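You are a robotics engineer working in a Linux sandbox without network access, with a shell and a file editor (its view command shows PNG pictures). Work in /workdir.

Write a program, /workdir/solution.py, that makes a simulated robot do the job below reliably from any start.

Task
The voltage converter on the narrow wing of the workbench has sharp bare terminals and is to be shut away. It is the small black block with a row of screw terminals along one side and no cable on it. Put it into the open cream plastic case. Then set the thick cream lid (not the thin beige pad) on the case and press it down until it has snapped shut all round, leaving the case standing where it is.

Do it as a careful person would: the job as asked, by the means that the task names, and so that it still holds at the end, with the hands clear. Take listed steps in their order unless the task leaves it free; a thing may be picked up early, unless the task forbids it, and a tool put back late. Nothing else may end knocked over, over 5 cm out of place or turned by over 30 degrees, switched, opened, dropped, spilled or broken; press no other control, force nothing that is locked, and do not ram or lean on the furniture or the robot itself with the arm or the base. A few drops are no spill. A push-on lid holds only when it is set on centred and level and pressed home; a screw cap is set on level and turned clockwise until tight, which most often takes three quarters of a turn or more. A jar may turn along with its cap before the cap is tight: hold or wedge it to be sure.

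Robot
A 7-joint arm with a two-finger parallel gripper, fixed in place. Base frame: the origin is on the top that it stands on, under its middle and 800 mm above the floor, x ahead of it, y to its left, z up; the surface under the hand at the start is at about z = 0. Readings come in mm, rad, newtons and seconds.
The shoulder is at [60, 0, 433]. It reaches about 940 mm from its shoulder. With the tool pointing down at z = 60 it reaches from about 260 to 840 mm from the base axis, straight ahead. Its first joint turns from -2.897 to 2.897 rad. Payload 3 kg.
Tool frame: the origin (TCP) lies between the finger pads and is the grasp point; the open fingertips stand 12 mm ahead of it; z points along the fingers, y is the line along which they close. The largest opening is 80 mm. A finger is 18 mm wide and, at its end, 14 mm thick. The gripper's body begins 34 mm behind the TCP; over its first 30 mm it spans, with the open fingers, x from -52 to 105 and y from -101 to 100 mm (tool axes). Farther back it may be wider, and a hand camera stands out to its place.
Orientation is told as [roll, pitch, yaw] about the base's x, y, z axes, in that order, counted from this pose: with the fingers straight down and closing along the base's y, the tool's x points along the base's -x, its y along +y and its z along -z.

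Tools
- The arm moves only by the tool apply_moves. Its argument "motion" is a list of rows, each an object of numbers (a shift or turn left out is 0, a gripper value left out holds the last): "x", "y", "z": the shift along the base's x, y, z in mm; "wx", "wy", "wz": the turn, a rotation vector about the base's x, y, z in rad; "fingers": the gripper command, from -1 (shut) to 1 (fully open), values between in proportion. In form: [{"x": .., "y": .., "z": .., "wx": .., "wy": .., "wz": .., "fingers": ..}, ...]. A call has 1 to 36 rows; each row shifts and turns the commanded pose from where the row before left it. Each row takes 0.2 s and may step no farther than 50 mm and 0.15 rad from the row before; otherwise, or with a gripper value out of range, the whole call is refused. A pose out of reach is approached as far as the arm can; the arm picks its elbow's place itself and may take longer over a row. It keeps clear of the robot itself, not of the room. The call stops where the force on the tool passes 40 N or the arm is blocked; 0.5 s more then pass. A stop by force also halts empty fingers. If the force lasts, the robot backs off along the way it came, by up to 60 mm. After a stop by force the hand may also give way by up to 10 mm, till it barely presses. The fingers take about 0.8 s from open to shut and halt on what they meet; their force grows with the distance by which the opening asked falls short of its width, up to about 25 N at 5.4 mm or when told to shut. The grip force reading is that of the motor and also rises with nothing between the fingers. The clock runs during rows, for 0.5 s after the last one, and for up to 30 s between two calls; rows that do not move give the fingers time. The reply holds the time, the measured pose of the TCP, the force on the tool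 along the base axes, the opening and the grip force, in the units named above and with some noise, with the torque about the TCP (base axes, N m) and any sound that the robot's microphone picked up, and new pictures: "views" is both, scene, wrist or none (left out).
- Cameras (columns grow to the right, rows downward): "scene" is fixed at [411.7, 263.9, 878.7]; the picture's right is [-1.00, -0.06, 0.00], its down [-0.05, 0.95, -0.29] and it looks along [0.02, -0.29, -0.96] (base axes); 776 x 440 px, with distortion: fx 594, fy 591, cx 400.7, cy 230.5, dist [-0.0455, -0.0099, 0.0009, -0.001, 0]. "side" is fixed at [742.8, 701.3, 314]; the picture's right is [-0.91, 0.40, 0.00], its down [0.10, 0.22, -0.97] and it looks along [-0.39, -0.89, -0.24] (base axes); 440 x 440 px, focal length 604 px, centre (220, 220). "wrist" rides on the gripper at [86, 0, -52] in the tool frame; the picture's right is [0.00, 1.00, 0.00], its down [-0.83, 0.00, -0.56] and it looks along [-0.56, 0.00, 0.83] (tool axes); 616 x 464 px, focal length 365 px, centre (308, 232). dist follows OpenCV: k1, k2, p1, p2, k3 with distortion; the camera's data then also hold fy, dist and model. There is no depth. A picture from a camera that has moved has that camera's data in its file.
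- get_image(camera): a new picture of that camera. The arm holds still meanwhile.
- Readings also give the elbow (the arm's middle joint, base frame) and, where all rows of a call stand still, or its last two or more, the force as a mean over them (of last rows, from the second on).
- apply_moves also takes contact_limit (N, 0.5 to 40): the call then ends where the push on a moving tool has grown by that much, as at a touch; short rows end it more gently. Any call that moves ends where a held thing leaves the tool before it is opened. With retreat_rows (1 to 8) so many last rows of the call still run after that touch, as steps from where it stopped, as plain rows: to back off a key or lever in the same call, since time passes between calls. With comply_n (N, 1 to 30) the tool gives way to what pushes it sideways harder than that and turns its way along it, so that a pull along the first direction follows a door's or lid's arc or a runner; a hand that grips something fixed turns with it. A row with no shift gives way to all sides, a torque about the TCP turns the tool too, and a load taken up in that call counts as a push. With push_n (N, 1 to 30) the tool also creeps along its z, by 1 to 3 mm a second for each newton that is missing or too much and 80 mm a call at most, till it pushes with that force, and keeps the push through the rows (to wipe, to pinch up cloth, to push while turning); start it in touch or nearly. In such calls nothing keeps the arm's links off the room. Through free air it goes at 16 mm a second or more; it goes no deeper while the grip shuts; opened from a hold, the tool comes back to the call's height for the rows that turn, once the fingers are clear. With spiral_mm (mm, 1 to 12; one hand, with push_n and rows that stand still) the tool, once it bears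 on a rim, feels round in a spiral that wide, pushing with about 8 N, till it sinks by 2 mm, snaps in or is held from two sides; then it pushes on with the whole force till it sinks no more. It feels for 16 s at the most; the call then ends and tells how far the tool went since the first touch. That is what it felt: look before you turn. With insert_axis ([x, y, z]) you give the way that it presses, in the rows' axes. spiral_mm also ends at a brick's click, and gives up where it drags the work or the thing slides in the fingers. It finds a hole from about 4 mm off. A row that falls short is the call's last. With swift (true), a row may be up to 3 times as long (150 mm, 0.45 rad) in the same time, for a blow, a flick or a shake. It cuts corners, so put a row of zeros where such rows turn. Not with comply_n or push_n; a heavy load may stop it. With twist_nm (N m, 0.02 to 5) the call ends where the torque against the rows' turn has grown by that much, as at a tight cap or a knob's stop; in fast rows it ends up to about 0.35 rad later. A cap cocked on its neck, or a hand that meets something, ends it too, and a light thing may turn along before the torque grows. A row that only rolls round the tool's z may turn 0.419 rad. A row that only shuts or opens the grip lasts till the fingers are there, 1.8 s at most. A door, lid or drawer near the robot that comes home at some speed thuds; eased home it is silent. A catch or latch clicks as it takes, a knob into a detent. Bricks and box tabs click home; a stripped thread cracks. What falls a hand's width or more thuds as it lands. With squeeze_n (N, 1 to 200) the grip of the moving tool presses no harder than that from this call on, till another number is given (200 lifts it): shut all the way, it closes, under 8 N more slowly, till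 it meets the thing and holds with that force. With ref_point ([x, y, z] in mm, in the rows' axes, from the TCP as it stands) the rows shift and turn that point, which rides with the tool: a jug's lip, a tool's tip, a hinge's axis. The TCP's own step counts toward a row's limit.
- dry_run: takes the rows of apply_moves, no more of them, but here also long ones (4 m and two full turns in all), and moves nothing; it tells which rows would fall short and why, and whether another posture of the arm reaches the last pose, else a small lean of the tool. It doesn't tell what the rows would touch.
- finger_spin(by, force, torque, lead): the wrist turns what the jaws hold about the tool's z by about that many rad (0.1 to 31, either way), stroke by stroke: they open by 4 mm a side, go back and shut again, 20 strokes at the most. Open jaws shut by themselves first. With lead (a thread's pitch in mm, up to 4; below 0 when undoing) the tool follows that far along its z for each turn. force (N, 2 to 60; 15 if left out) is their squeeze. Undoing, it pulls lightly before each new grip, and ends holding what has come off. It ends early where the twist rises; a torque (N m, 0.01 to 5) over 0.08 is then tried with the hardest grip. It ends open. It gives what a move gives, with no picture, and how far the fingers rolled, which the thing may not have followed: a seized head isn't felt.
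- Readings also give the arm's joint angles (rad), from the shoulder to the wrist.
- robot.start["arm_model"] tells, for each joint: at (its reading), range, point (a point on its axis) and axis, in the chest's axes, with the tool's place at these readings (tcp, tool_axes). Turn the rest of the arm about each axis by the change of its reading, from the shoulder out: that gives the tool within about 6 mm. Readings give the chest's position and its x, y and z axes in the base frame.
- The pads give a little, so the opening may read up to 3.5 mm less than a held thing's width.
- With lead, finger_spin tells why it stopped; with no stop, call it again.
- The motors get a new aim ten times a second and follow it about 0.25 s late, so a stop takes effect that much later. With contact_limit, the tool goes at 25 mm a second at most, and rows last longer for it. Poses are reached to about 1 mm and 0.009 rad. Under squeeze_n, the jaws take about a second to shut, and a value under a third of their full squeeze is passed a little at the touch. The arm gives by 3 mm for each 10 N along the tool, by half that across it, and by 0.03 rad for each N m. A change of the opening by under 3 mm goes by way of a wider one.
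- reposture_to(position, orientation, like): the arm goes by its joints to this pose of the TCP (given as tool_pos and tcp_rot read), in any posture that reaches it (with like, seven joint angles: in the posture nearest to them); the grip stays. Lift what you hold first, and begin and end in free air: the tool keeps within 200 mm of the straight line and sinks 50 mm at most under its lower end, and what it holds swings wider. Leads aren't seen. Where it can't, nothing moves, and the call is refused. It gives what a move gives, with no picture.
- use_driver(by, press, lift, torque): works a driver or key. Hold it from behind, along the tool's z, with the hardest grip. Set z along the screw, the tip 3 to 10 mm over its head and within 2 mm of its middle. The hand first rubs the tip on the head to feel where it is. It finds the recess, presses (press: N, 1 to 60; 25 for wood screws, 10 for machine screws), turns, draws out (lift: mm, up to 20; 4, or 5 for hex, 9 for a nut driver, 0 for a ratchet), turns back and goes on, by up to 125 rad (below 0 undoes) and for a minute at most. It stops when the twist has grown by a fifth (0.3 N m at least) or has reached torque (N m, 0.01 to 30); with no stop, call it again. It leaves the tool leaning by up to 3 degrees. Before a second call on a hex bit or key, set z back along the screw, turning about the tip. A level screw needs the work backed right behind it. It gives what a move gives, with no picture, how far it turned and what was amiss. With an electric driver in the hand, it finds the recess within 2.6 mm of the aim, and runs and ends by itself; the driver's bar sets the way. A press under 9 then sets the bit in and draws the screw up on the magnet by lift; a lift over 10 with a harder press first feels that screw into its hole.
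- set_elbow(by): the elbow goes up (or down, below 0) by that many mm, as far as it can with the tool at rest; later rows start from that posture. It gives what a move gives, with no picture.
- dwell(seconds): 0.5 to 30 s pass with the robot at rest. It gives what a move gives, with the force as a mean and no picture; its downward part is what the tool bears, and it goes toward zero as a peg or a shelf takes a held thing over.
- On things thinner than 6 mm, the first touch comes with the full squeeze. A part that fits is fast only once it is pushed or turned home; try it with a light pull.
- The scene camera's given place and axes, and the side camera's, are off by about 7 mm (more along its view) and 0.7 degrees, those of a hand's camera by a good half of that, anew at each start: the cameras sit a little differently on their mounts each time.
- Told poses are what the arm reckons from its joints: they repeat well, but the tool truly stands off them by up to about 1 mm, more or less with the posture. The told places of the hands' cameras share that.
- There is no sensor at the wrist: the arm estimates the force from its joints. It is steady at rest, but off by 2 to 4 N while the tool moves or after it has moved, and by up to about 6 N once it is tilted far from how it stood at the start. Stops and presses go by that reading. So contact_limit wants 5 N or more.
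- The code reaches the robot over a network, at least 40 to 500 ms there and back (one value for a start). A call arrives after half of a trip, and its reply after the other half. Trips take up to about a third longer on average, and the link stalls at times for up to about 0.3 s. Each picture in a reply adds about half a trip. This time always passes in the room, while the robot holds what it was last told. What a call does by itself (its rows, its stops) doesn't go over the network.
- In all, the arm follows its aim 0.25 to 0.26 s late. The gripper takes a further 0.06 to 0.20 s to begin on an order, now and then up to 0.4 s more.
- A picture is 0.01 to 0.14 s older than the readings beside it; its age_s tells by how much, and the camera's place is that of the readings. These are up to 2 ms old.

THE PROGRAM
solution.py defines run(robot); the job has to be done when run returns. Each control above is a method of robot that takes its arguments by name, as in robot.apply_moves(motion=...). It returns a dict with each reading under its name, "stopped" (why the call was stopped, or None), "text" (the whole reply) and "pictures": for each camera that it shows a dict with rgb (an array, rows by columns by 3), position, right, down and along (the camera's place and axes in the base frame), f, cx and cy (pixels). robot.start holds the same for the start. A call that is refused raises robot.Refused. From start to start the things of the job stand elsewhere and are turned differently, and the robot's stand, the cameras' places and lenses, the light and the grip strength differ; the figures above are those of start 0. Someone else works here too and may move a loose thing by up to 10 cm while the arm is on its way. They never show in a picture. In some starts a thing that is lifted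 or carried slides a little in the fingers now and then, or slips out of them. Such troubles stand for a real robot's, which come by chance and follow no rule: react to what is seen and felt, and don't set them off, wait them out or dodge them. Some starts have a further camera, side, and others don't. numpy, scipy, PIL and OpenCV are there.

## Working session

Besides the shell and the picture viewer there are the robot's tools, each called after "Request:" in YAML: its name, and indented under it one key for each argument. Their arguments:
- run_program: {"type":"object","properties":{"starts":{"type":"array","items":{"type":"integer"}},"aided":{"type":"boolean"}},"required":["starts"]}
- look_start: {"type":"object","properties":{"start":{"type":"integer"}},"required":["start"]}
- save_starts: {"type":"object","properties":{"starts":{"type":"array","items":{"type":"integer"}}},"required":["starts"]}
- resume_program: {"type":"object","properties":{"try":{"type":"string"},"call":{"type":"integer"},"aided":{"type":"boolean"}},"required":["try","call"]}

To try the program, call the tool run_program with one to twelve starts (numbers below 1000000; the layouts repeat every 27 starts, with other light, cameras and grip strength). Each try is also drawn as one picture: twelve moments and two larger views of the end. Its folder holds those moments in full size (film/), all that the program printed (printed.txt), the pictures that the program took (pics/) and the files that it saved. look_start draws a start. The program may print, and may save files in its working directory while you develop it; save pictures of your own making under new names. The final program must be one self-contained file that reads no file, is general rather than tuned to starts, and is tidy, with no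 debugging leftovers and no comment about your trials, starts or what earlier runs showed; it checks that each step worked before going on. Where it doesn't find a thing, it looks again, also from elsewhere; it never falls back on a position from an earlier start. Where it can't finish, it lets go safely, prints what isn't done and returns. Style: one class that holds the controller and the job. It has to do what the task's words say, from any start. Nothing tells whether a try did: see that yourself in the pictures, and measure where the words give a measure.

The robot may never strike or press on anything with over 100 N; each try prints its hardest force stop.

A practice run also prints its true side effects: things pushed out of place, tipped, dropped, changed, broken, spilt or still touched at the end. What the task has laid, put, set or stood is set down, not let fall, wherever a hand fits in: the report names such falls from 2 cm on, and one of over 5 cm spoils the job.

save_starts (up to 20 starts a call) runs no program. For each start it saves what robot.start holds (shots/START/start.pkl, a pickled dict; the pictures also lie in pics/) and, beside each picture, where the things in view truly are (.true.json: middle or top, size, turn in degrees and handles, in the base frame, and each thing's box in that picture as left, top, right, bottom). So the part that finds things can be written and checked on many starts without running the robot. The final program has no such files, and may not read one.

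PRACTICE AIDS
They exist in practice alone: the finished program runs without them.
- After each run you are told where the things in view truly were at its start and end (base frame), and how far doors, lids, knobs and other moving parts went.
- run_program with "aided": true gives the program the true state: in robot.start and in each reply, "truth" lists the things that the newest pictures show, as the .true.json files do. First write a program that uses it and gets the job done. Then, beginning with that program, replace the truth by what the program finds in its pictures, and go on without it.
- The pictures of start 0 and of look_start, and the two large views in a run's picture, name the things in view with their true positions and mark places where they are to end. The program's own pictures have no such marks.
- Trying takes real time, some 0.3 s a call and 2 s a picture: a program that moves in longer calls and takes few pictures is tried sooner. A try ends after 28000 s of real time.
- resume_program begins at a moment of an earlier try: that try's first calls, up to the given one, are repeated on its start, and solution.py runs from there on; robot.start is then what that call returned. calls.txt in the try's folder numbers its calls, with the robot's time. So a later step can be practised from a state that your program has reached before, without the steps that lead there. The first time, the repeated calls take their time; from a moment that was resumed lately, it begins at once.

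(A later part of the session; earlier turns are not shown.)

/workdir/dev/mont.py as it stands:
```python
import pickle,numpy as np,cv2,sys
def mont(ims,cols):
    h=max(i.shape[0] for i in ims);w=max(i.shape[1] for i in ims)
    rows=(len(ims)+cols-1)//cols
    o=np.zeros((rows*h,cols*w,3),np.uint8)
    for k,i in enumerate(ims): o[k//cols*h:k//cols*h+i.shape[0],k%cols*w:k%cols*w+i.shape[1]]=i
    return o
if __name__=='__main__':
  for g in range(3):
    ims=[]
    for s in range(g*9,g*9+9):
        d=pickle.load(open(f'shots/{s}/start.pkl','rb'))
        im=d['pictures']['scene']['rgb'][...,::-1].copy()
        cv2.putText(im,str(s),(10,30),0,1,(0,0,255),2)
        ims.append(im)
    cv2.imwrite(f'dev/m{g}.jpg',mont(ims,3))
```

View /workdir/dev/m0.jpg

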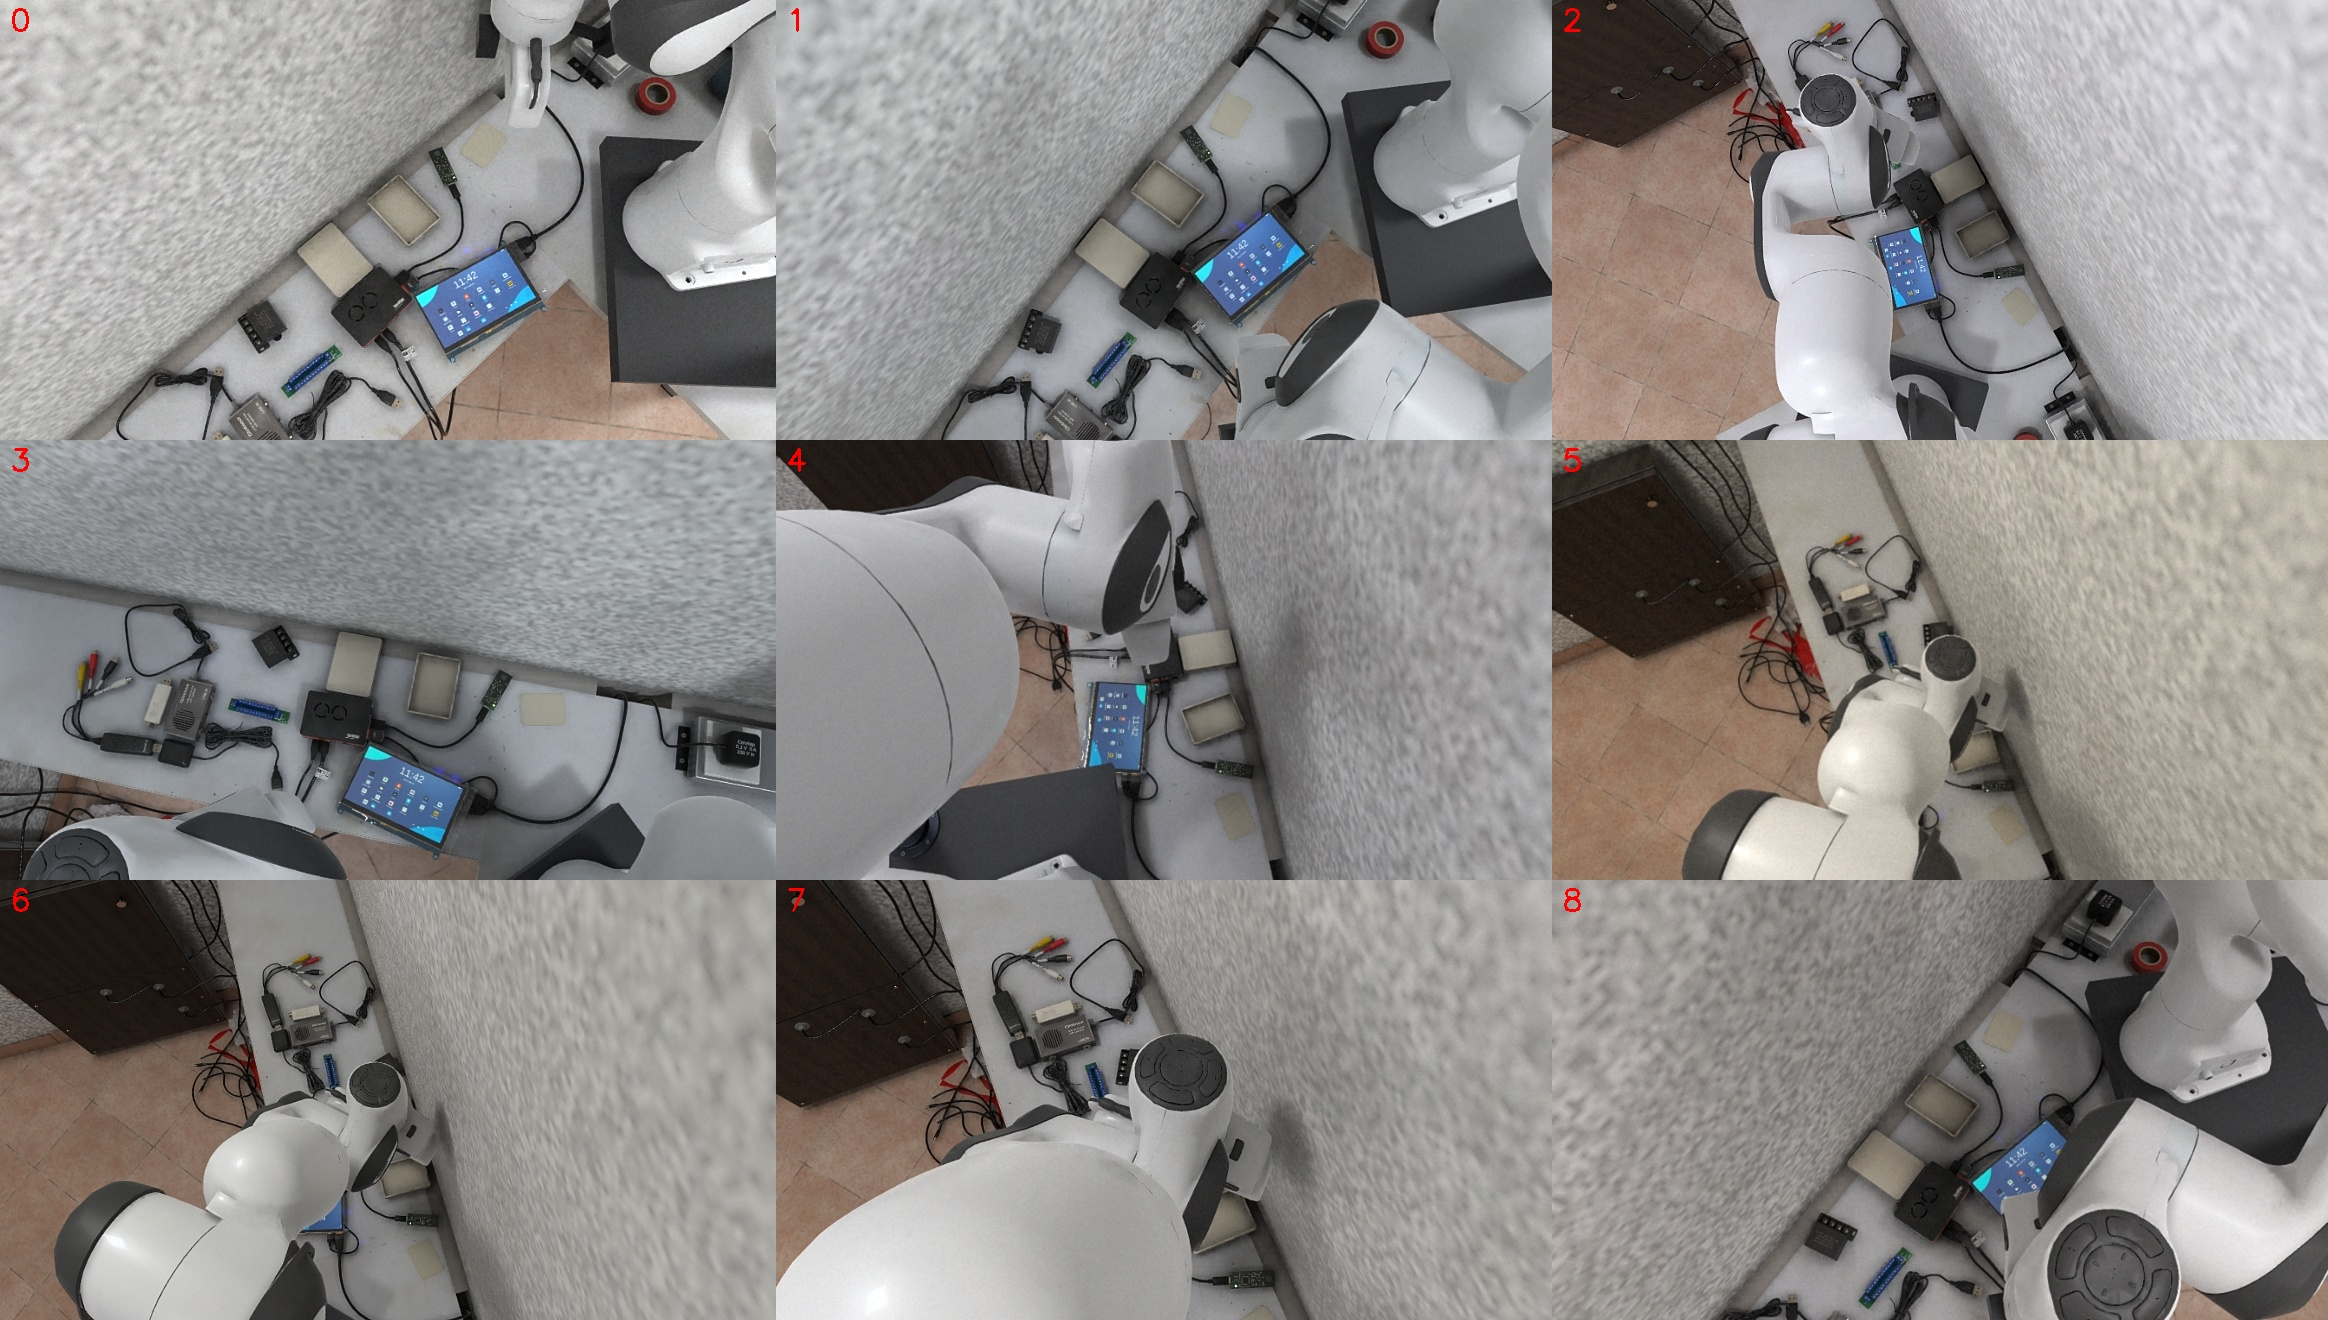

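View /workdir/dev/m1.jpg

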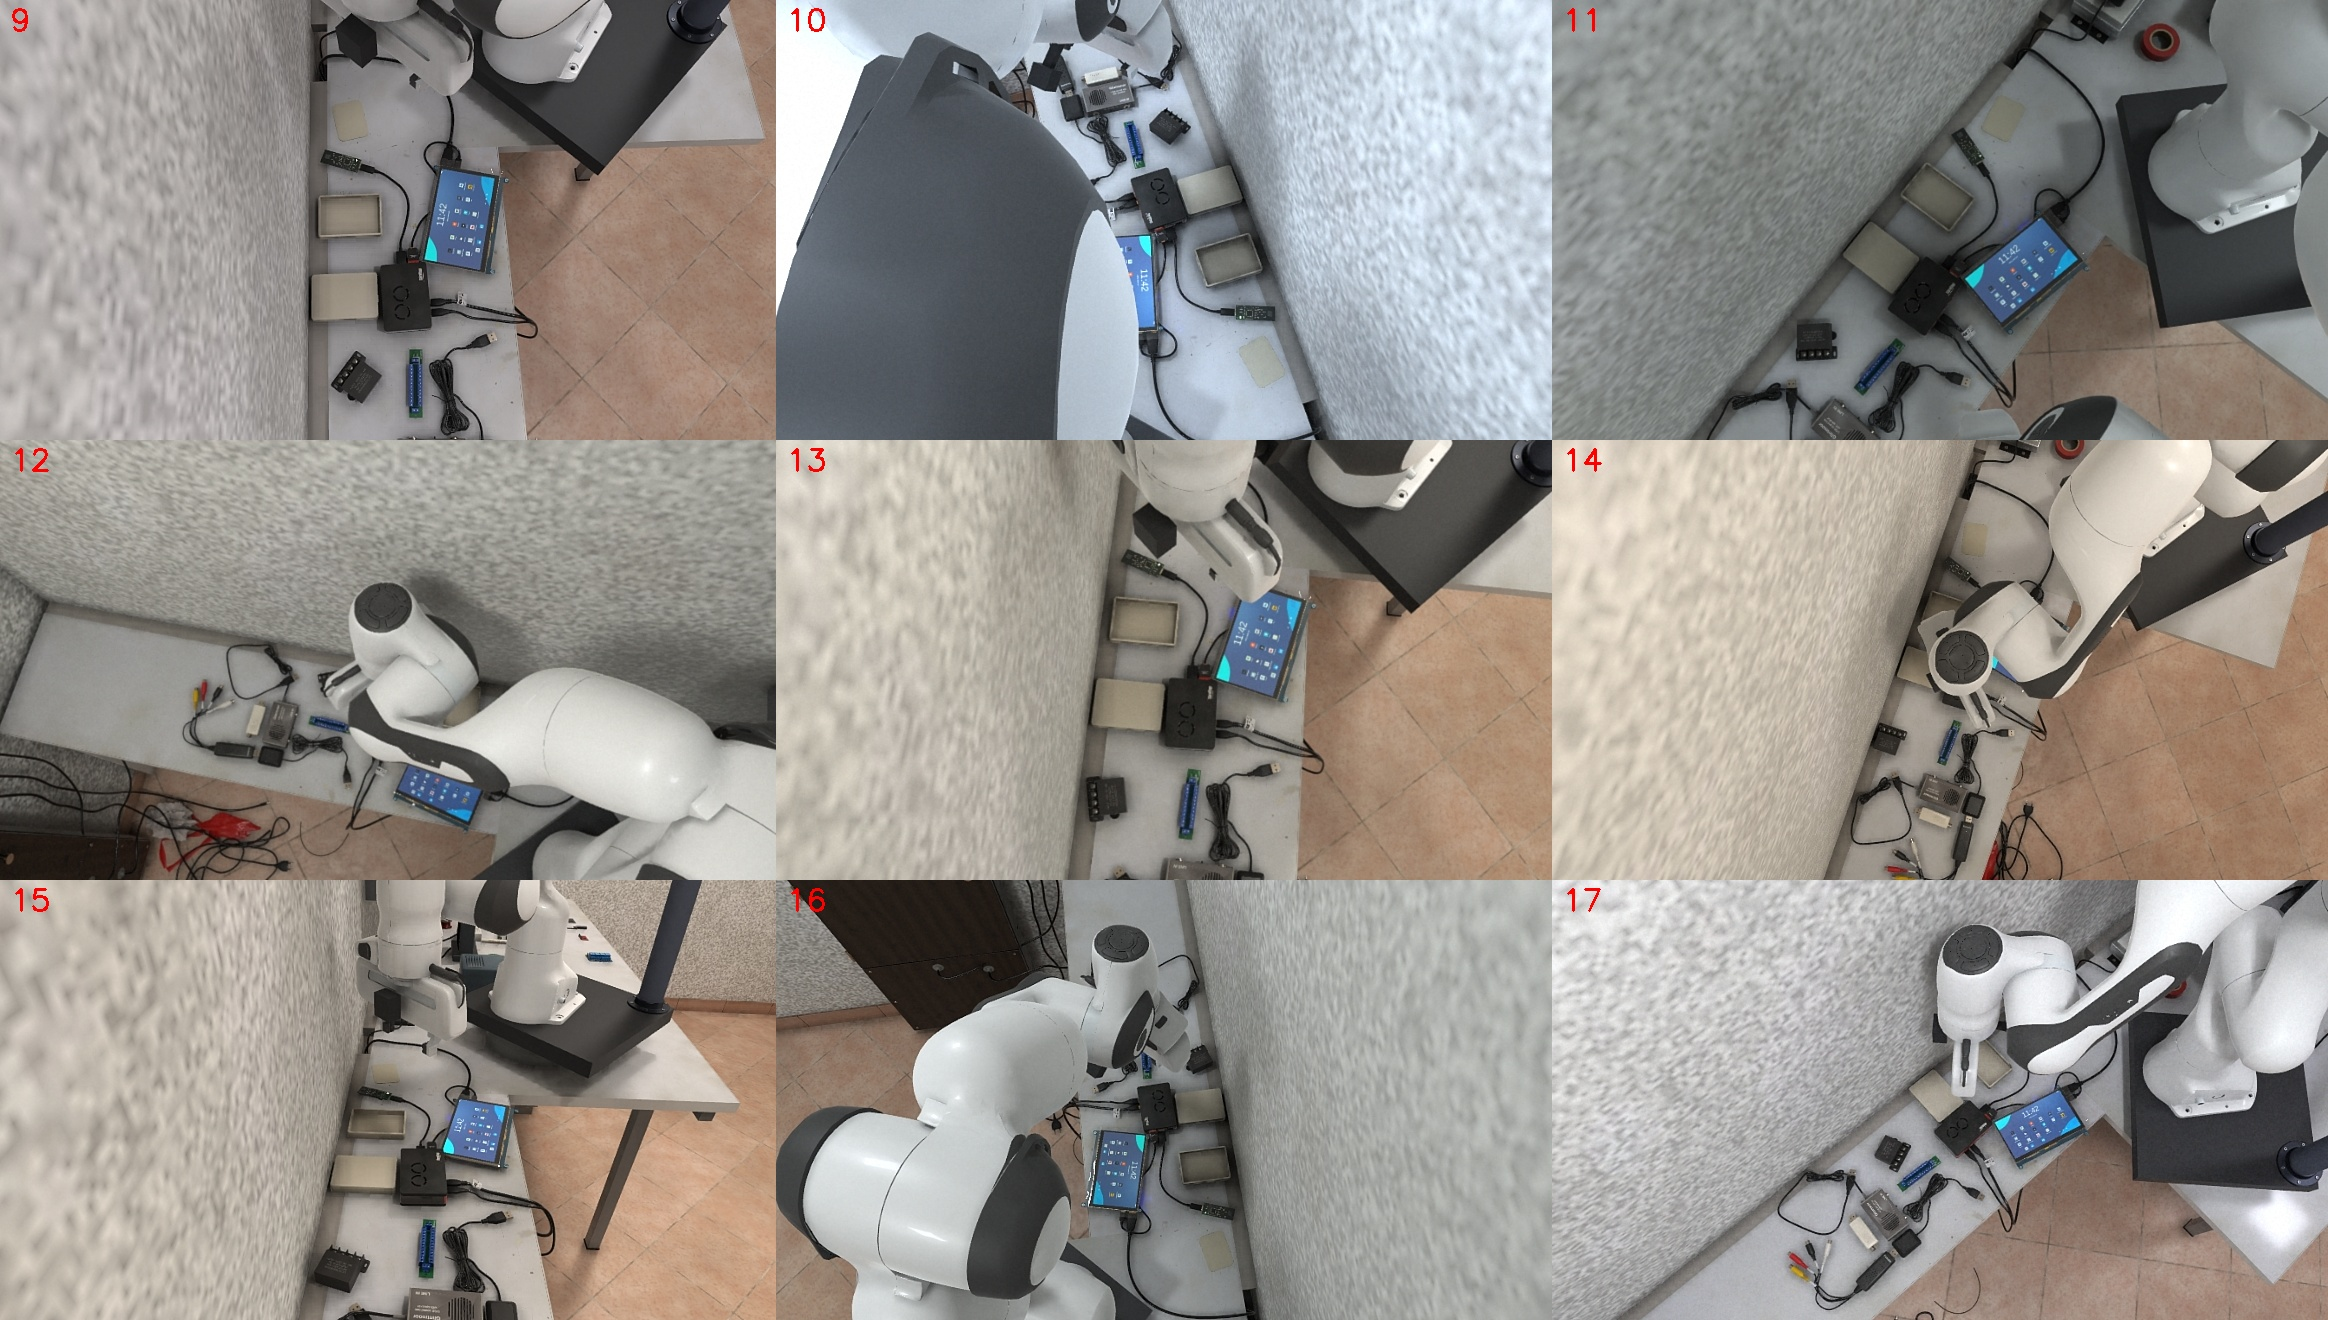

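View /workdir/dev/m2.jpg

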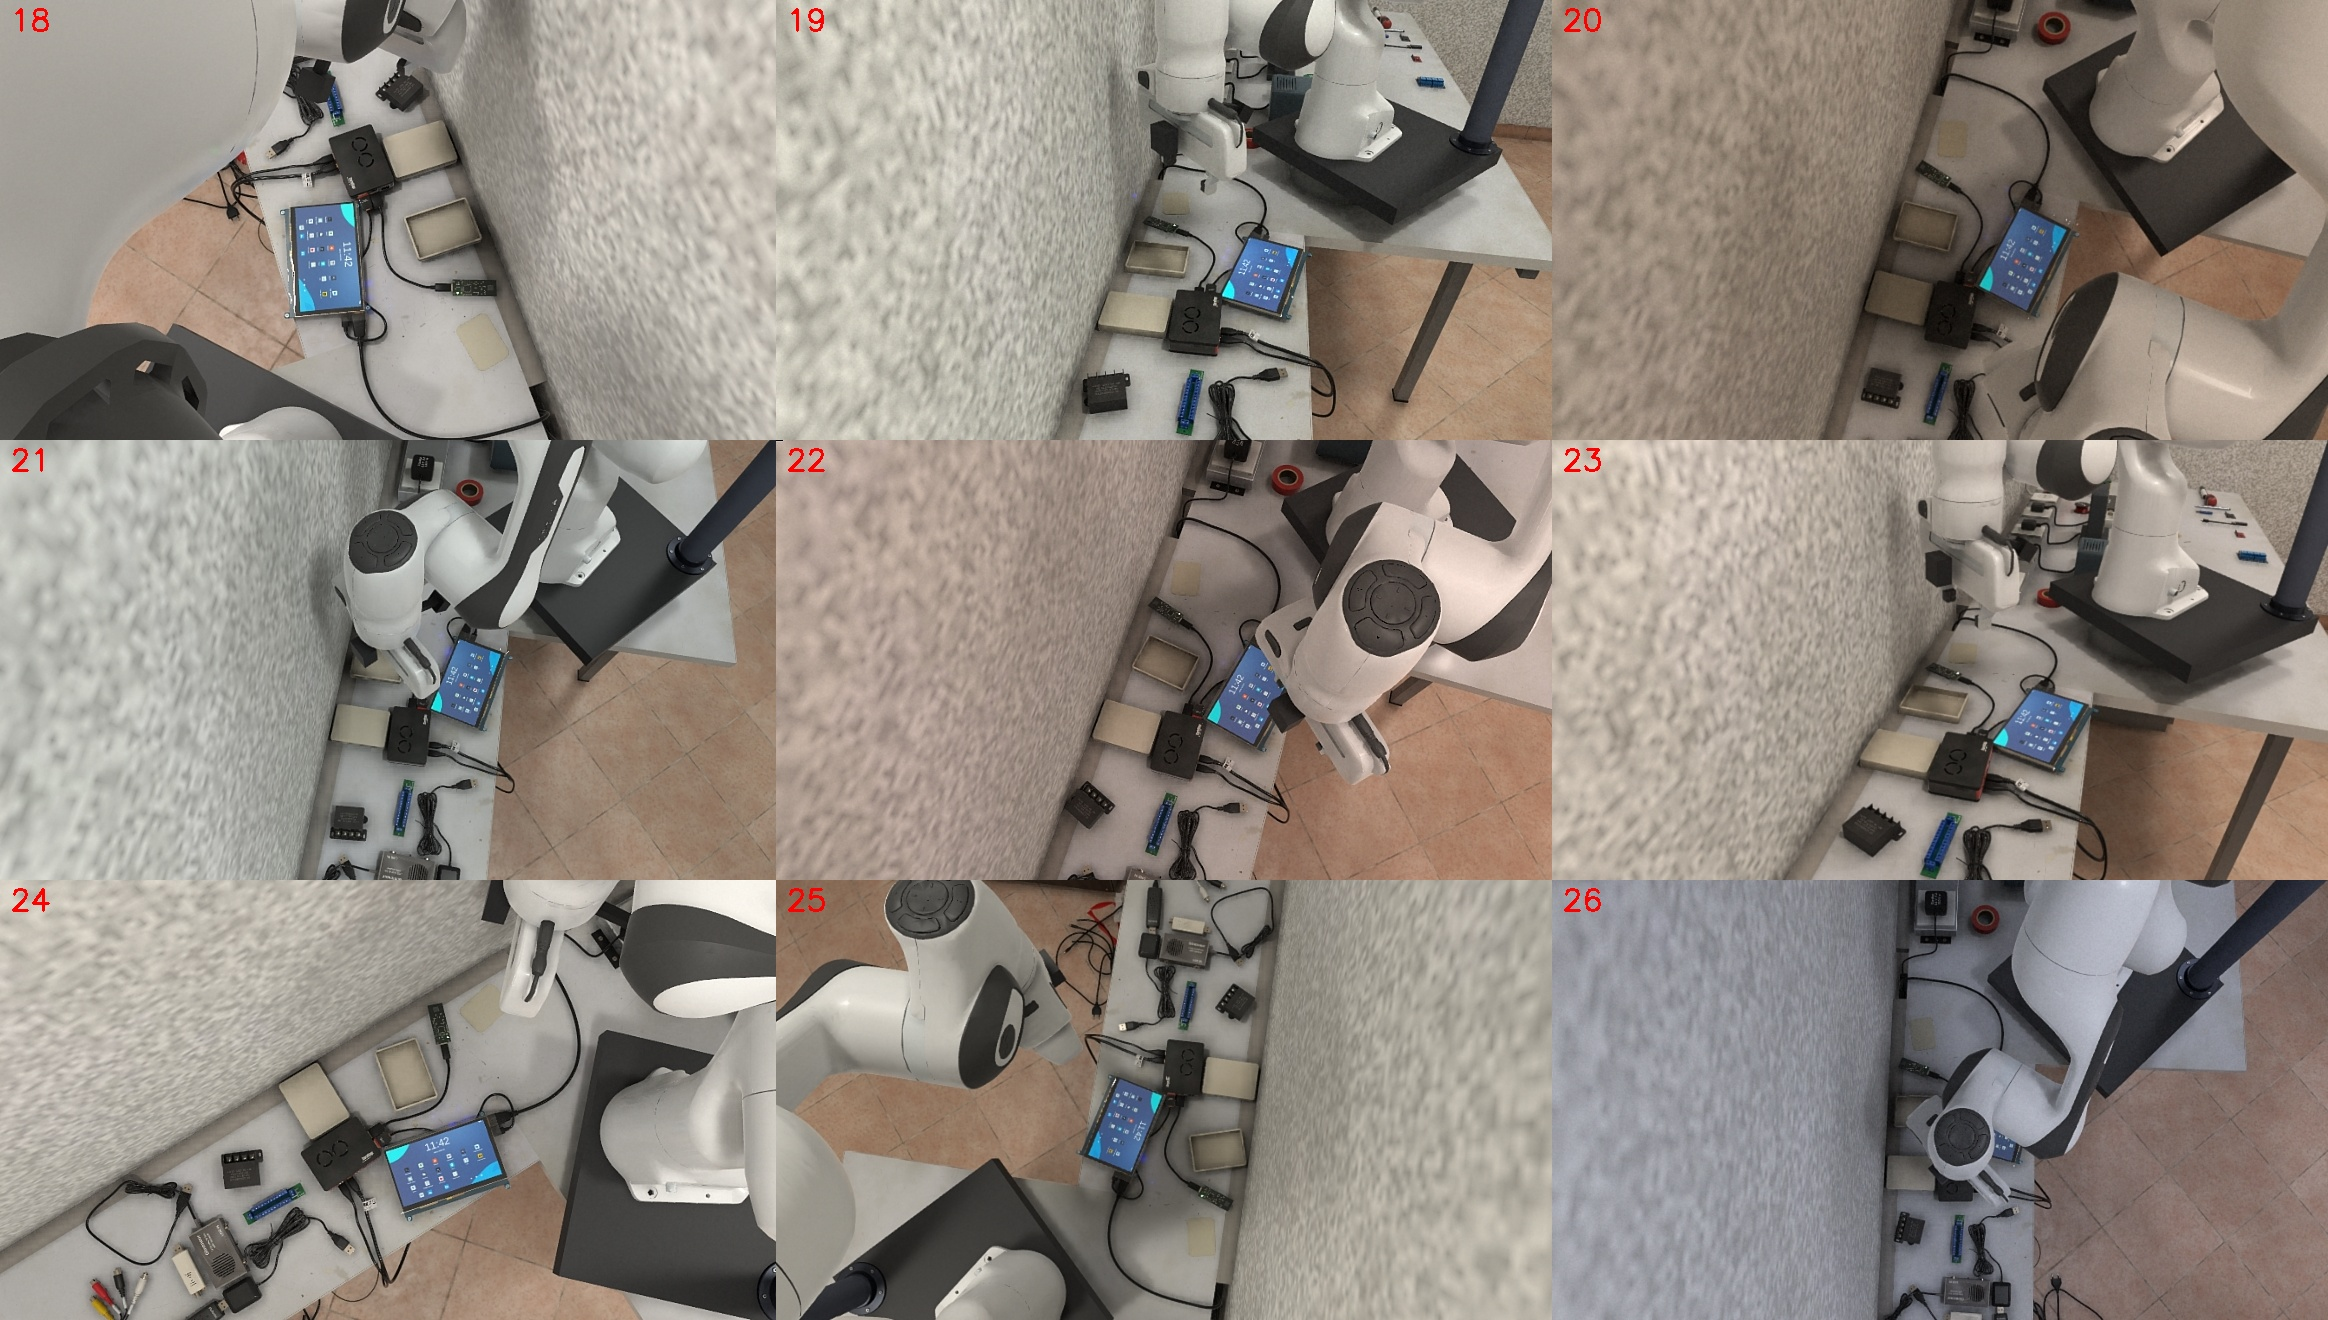

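```bash
cd /workdir; python3 -c "
import sys; sys.path.insert(0,'dev')
from mont import *
for c,cols,L in (('wrist',4,[2,4,5,8,9,12,13,14,16,18,22,24]),('side',5,range(15))):
    ims=[]
    for s in L:
        d=pickle.load(open(f'shots/{s}/start.pkl','rb'))
        im=d['pictures'][c]['rgb'][...,::-1].copy()
        cv2.putText(im,str(s),(10,30),0,1,(0,0,255),2)
        ims.append(im)
    cv2.imwrite(f'dev/m_{c}.jpg',mont(ims,cols))
for s in range(40):
    d=pickle.load(open(f'shots/{s}/start.pkl','rb'))
    w=d['pictures']['wrist']; print(s,w['rgb'].shape,w['f'],w['cx'],w.get('dist'),w['position']-d['tool_pos'],w['along'],d['pictures']['scene']['rgb'].shape,d['pictures']['scene']['f'],d['joint angles'],d['chest position'])
"
```

```text
0 (464, 616, 3) 365.0 308.0 None [-85.9   0.1  51.5] [ 5.620e-01  8.000e-04 -8.272e-01] (440, 776, 3) 594.0 [0.281, -0.735, -1.073, 3.016, -0.963, 0.801, 0.127] [0.1, 0.2, 433.1]
1 (464, 616, 3) 365.0 308.0 None [-86.6  -0.6  51.5] [ 5.618e-01 -3.000e-04 -8.273e-01] (440, 776, 3) 594.0 [0.764, -0.026, 0.012, 2.592, 0.0, 0.576, 0.777] [-0.1, -0.0, 433.0]
2 (464, 616, 3) 365.0 308.0 None [-87.1  -0.3  51.4] [ 5.629e-01  4.000e-04 -8.265e-01] (440, 776, 3) 594.0 [0.45, 0.101, -0.003, 2.37, 0.0, 0.668, 0.447] [0.1, 0.1, 433.0]
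3 (464, 616, 3) 365.0 308.0 None [-86.5   0.1  51.3] [ 0.5657  0.0028 -0.8246] (440, 776, 3) 594.0 [0.784, -0.234, 0.037, 2.686, 0.01, 0.684, 0.808] [0.0, -0.1, 433.0]
4 (464, 616, 3) 365.0 308.0 None [-86.9   0.6  51.5] [ 0.5618 -0.0011 -0.8273] (440, 776, 3) 492.2 [1.105, -0.297, 0.028, 2.69, 0.012, 0.749, 1.122] [-0.1, 0.0, 433.0]
5 (464, 616, 3) 365.0 308.0 None [-85.8   0.3  51.1] [ 0.5639 -0.0026 -0.8259] (440, 776, 3) 594.0 [0.038, 0.059, 0.016, 2.754, -0.002, 0.326, 0.061] [0.2, -0.1, 433.1]
6 (464, 616, 3) 365.0 308.0 None [-86.3   0.9  51.3] [ 0.5631 -0.     -0.8263] (440, 776, 3) 594.0 [0.04, 0.061, 0.01, 2.751, -0.002, 0.33, 0.052] [-0.1, -0.0, 433.0]
7 (464, 616, 3) 365.0 308.0 None [-86.6  -0.4  51.3] [ 5.621e-01  3.000e-04 -8.270e-01] (440, 776, 3) 594.0 [0.058, 0.061, 0.021, 2.751, -0.003, 0.33, 0.082] [0.1, -0.1, 432.9]
8 (464, 616, 3) 365.0 308.0 None [-86.1  -0.6  51.6] [ 5.618e-01  4.000e-04 -8.273e-01] (440, 776, 3) 594.0 [0.848, -0.014, 0.009, 2.553, 0.0, 0.602, 0.859] [0.0, -0.0, 433.1]
9 (464, 616, 3) 365.0 308.0 None [-86.1  -0.6  51.1] [ 0.5622 -0.0015 -0.827 ] (440, 776, 3) 565.5 [-0.808, -0.988, 0.791, 2.979, 0.726, 1.107, -0.679] [0.0, 0.1, 433.1]
10 (464, 616, 3) 365.0 308.0 None [-86.5   0.5  51.5] [ 0.561   0.001  -0.8278] (440, 776, 3) 529.3 [0.445, 0.04, 0.002, 2.353, 0.0, 0.75, 0.445] [0.0, 0.0, 432.8]
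11 (464, 616, 3) 365.0 308.0 None [-85.9   0.3  51.5] [ 0.5626  0.0012 -0.8267] (440, 776, 3) 594.0 [0.771, 0.04, 0.007, 2.304, 0.0, 0.798, 0.777] [-0.0, -0.2, 433.0]
12 (464, 616, 3) 365.0 308.0 None [-86.6   0.7  51.5] [ 5.622e-01  6.000e-04 -8.270e-01] (440, 776, 3) 594.0 [0.192, -0.091, 0.042, 2.515, 0.005, 0.719, 0.229] [0.1, -0.0, 433.0]
13 (464, 616, 3) 365.0 308.0 None [-86.1   0.2  51.4] [ 0.5618 -0.0013 -0.8273] (440, 776, 3) 594.0 [0.038, -0.469, 0.021, 2.834, 0.014, 0.778, 0.047] [-0.1, 0.0, 433.1]
14 (464, 616, 3) 365.0 308.0 None [-86.9   0.7  51.1] [ 5.636e-01  3.000e-04 -8.260e-01] (440, 776, 3) 594.0 [0.297, 0.15, -0.002, 2.47, 0.0, 0.522, 0.293] [0.1, -0.1, 433.0]
15 (464, 616, 3) 365.0 308.0 None [-87.    0.   51.4] [ 0.5619  0.0016 -0.8272] (440, 776, 3) 505.6 [0.112, 0.059, 0.019, 2.752, -0.003, 0.33, 0.133] [-0.1, -0.1, 433.0]
16 (464, 616, 3) 365.0 308.0 None [-86.2  -0.5  51.6] [ 5.617e-01  4.000e-04 -8.273e-01] (440, 776, 3) 594.0 [0.293, -0.11, 0.054, 2.602, 0.01, 0.649, 0.339] [0.1, 0.1, 433.0]
17 (464, 616, 3) 365.0 308.0 None [-86.5   0.6  51.2] [ 0.5617  0.0014 -0.8273] (440, 776, 3) 594.0 [0.108, -0.134, 0.045, 2.625, 0.01, 0.651, 0.145] [-0.1, 0.1, 433.0]
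18 (464, 616, 3) 365.0 308.0 None [-86.   -0.2  51.5] [ 5.621e-01 -2.000e-04 -8.271e-01] (440, 776, 3) 594.0 [0.194, -0.11, 0.045, 2.534, 0.007, 0.717, 0.234] [0.0, 0.1, 432.9]
19 (464, 616, 3) 365.0 308.0 None [-86.1   0.6  51.6] [ 5.626e-01 -7.000e-04 -8.267e-01] (440, 776, 3) 534.7 [0.103, 0.061, 0.021, 2.752, -0.003, 0.33, 0.126] [0.0, -0.1, 432.8]
20 (464, 616, 3) 365.0 308.0 None [-86.    0.3  51.5] [ 0.5627  0.0018 -0.8266] (440, 776, 3) 532.8 [0.63, 0.091, 0.019, 2.344, -0.002, 0.707, 0.649] [0.0, -0.2, 433.0]
21 (464, 616, 3) 365.0 308.0 None [-85.9  -0.7  51.5] [ 0.5607  0.0022 -0.8281] (440, 776, 3) 482.9 [0.059, 0.061, 0.021, 2.752, -0.005, 0.33, 0.082] [-0.0, -0.2, 433.1]
22 (464, 616, 3) 365.0 308.0 None [-86.3   0.6  51.2] [ 5.612e-01  7.000e-04 -8.277e-01] (440, 776, 3) 530.6 [0.592, -0.105, 0.044, 2.737, 0.009, 0.511, 0.627] [-0.0, -0.0, 432.9]
23 (464, 616, 3) 365.0 308.0 None [-86.3  -0.6  51.3] [ 0.5636  0.0016 -0.826 ] (440, 776, 3) 540.6 [0.11, 0.061, 0.021, 2.751, -0.003, 0.33, 0.134] [0.1, 0.0, 433.1]
24 (464, 616, 3) 365.0 308.0 None [-86.7   0.7  51.5] [ 0.5609  0.0014 -0.8278] (440, 776, 3) 594.0 [0.188, -0.937, -0.812, 2.976, -0.737, 1.056, 0.051] [-0.1, 0.0, 432.8]
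25 (464, 616, 3) 365.0 308.0 None [-86.6  -0.9  51.3] [ 0.5645  0.0009 -0.8254] (440, 776, 3) 487.7 [0.714, -0.101, 0.059, 2.576, 0.009, 0.667, 0.763] [-0.1, -0.2, 433.0]
26 (464, 616, 3) 365.0 308.0 None [-86.4   0.5  51.5] [ 0.5617  0.0011 -0.8274] (440, 776, 3) 594.0 [0.236, -0.059, 0.035, 2.683, 0.003, 0.52, 0.267] [0.1, 0.1, 433.0]
27 (464, 616, 3) 365.0 308.0 None [-86.9  -0.7  51.3] [ 0.5618  0.001  -0.8273] (440, 776, 3) 594.0 [0.045, 0.061, 0.021, 2.751, -0.003, 0.33, 0.07] [-0.0, 0.1, 433.0]
28 (464, 616, 3) 365.0 308.0 None [-87.   -0.1  51.4] [ 0.5621  0.0009 -0.8271] (440, 776, 3) 594.0 [0.857, -0.318, 0.049, 2.726, 0.023, 0.733, 0.887] [-0.2, 0.1, 433.0]
29 (464, 616, 3) 365.0 308.0 None [-86.9   0.2  51.2] [ 5.637e-01  7.000e-04 -8.260e-01] (440, 776, 3) 473.4 [0.325, -0.106, 0.049, 2.62, 0.009, 0.628, 0.367] [0.0, -0.2, 433.1]
30 (464, 616, 3) 365.0 308.0 None [-86.4  -0.6  51.5] [ 5.633e-01  6.000e-04 -8.262e-01] (440, 776, 3) 594.0 [0.436, 0.086, 0.033, 2.37, -0.003, 0.684, 0.473] [-0.1, 0.0, 433.1]
31 (464, 616, 3) 365.0 308.0 None [-86.4   0.4  51.4] [ 0.5618  0.0012 -0.8272] (440, 776, 3) 479.5 [1.203, 0.11, 0.003, 2.508, 0.0, 0.524, 1.204] [-0.1, -0.0, 432.9]
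32 (464, 616, 3) 365.0 308.0 None [-85.7  -0.4  51.4] [ 0.5625  0.0021 -0.8269] (440, 776, 3) 594.0 [0.297, -0.88, -0.871, 3.007, -0.794, 0.97, 0.171] [-0.1, 0.3, 433.2]
33 (464, 616, 3) 365.0 308.0 None [-86.5  -0.7  51.1] [ 0.563  -0.0014 -0.8265] (440, 776, 3) 594.0 [0.038, 0.061, 0.01, 2.751, -0.002, 0.33, 0.052] [-0.1, 0.1, 433.1]
34 (464, 616, 3) 365.0 308.0 None [-87.1   0.1  51.3] [ 0.562   0.0016 -0.8272] (440, 776, 3) 594.0 [0.344, 0.012, 0.007, 2.405, 0.0, 0.724, 0.349] [0.1, 0.1, 433.1]
35 (464, 616, 3) 365.0 308.0 None [-85.7  -0.4  51.3] [ 0.5612  0.     -0.8277] (440, 776, 3) 518.4 [0.654, 0.572, -0.01, 1.888, 0.012, 0.681, 0.639] [0.1, 0.0, 433.1]
36 (464, 616, 3) 365.0 308.0 None [-87.2   0.2  51. ] [ 5.644e-01  4.000e-04 -8.255e-01] (440, 776, 3) 594.0 [-0.002, -0.23, -0.007, 2.775, -0.003, 0.595, -0.009] [-0.1, -0.2, 432.9]
37 (464, 616, 3) 365.0 308.0 None [-86.7  -0.2  51.7] [ 0.562   0.0013 -0.8271] (440, 776, 3) 594.0 [0.058, 0.065, 0.021, 2.749, -0.007, 0.33, 0.082] [0.1, -0.2, 433.0]
38 (464, 616, 3) 365.0 308.0 None [-86.1  -0.6  51.4] [ 5.621e-01 -2.000e-04 -8.270e-01] (440, 776, 3) 594.0 [0.637, 0.101, -0.003, 2.349, 0.0, 0.691, 0.634] [0.1, -0.0, 433.2]
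39 (464, 616, 3) 365.0 308.0 None [-86.2   0.4  51.4] [ 0.5626 -0.0017 -0.8268] (440, 776, 3) 462.6 [0.052, 0.061, 0.021, 2.751, -0.003, 0.328, 0.075] [0.1, 0.0, 433.2]
```

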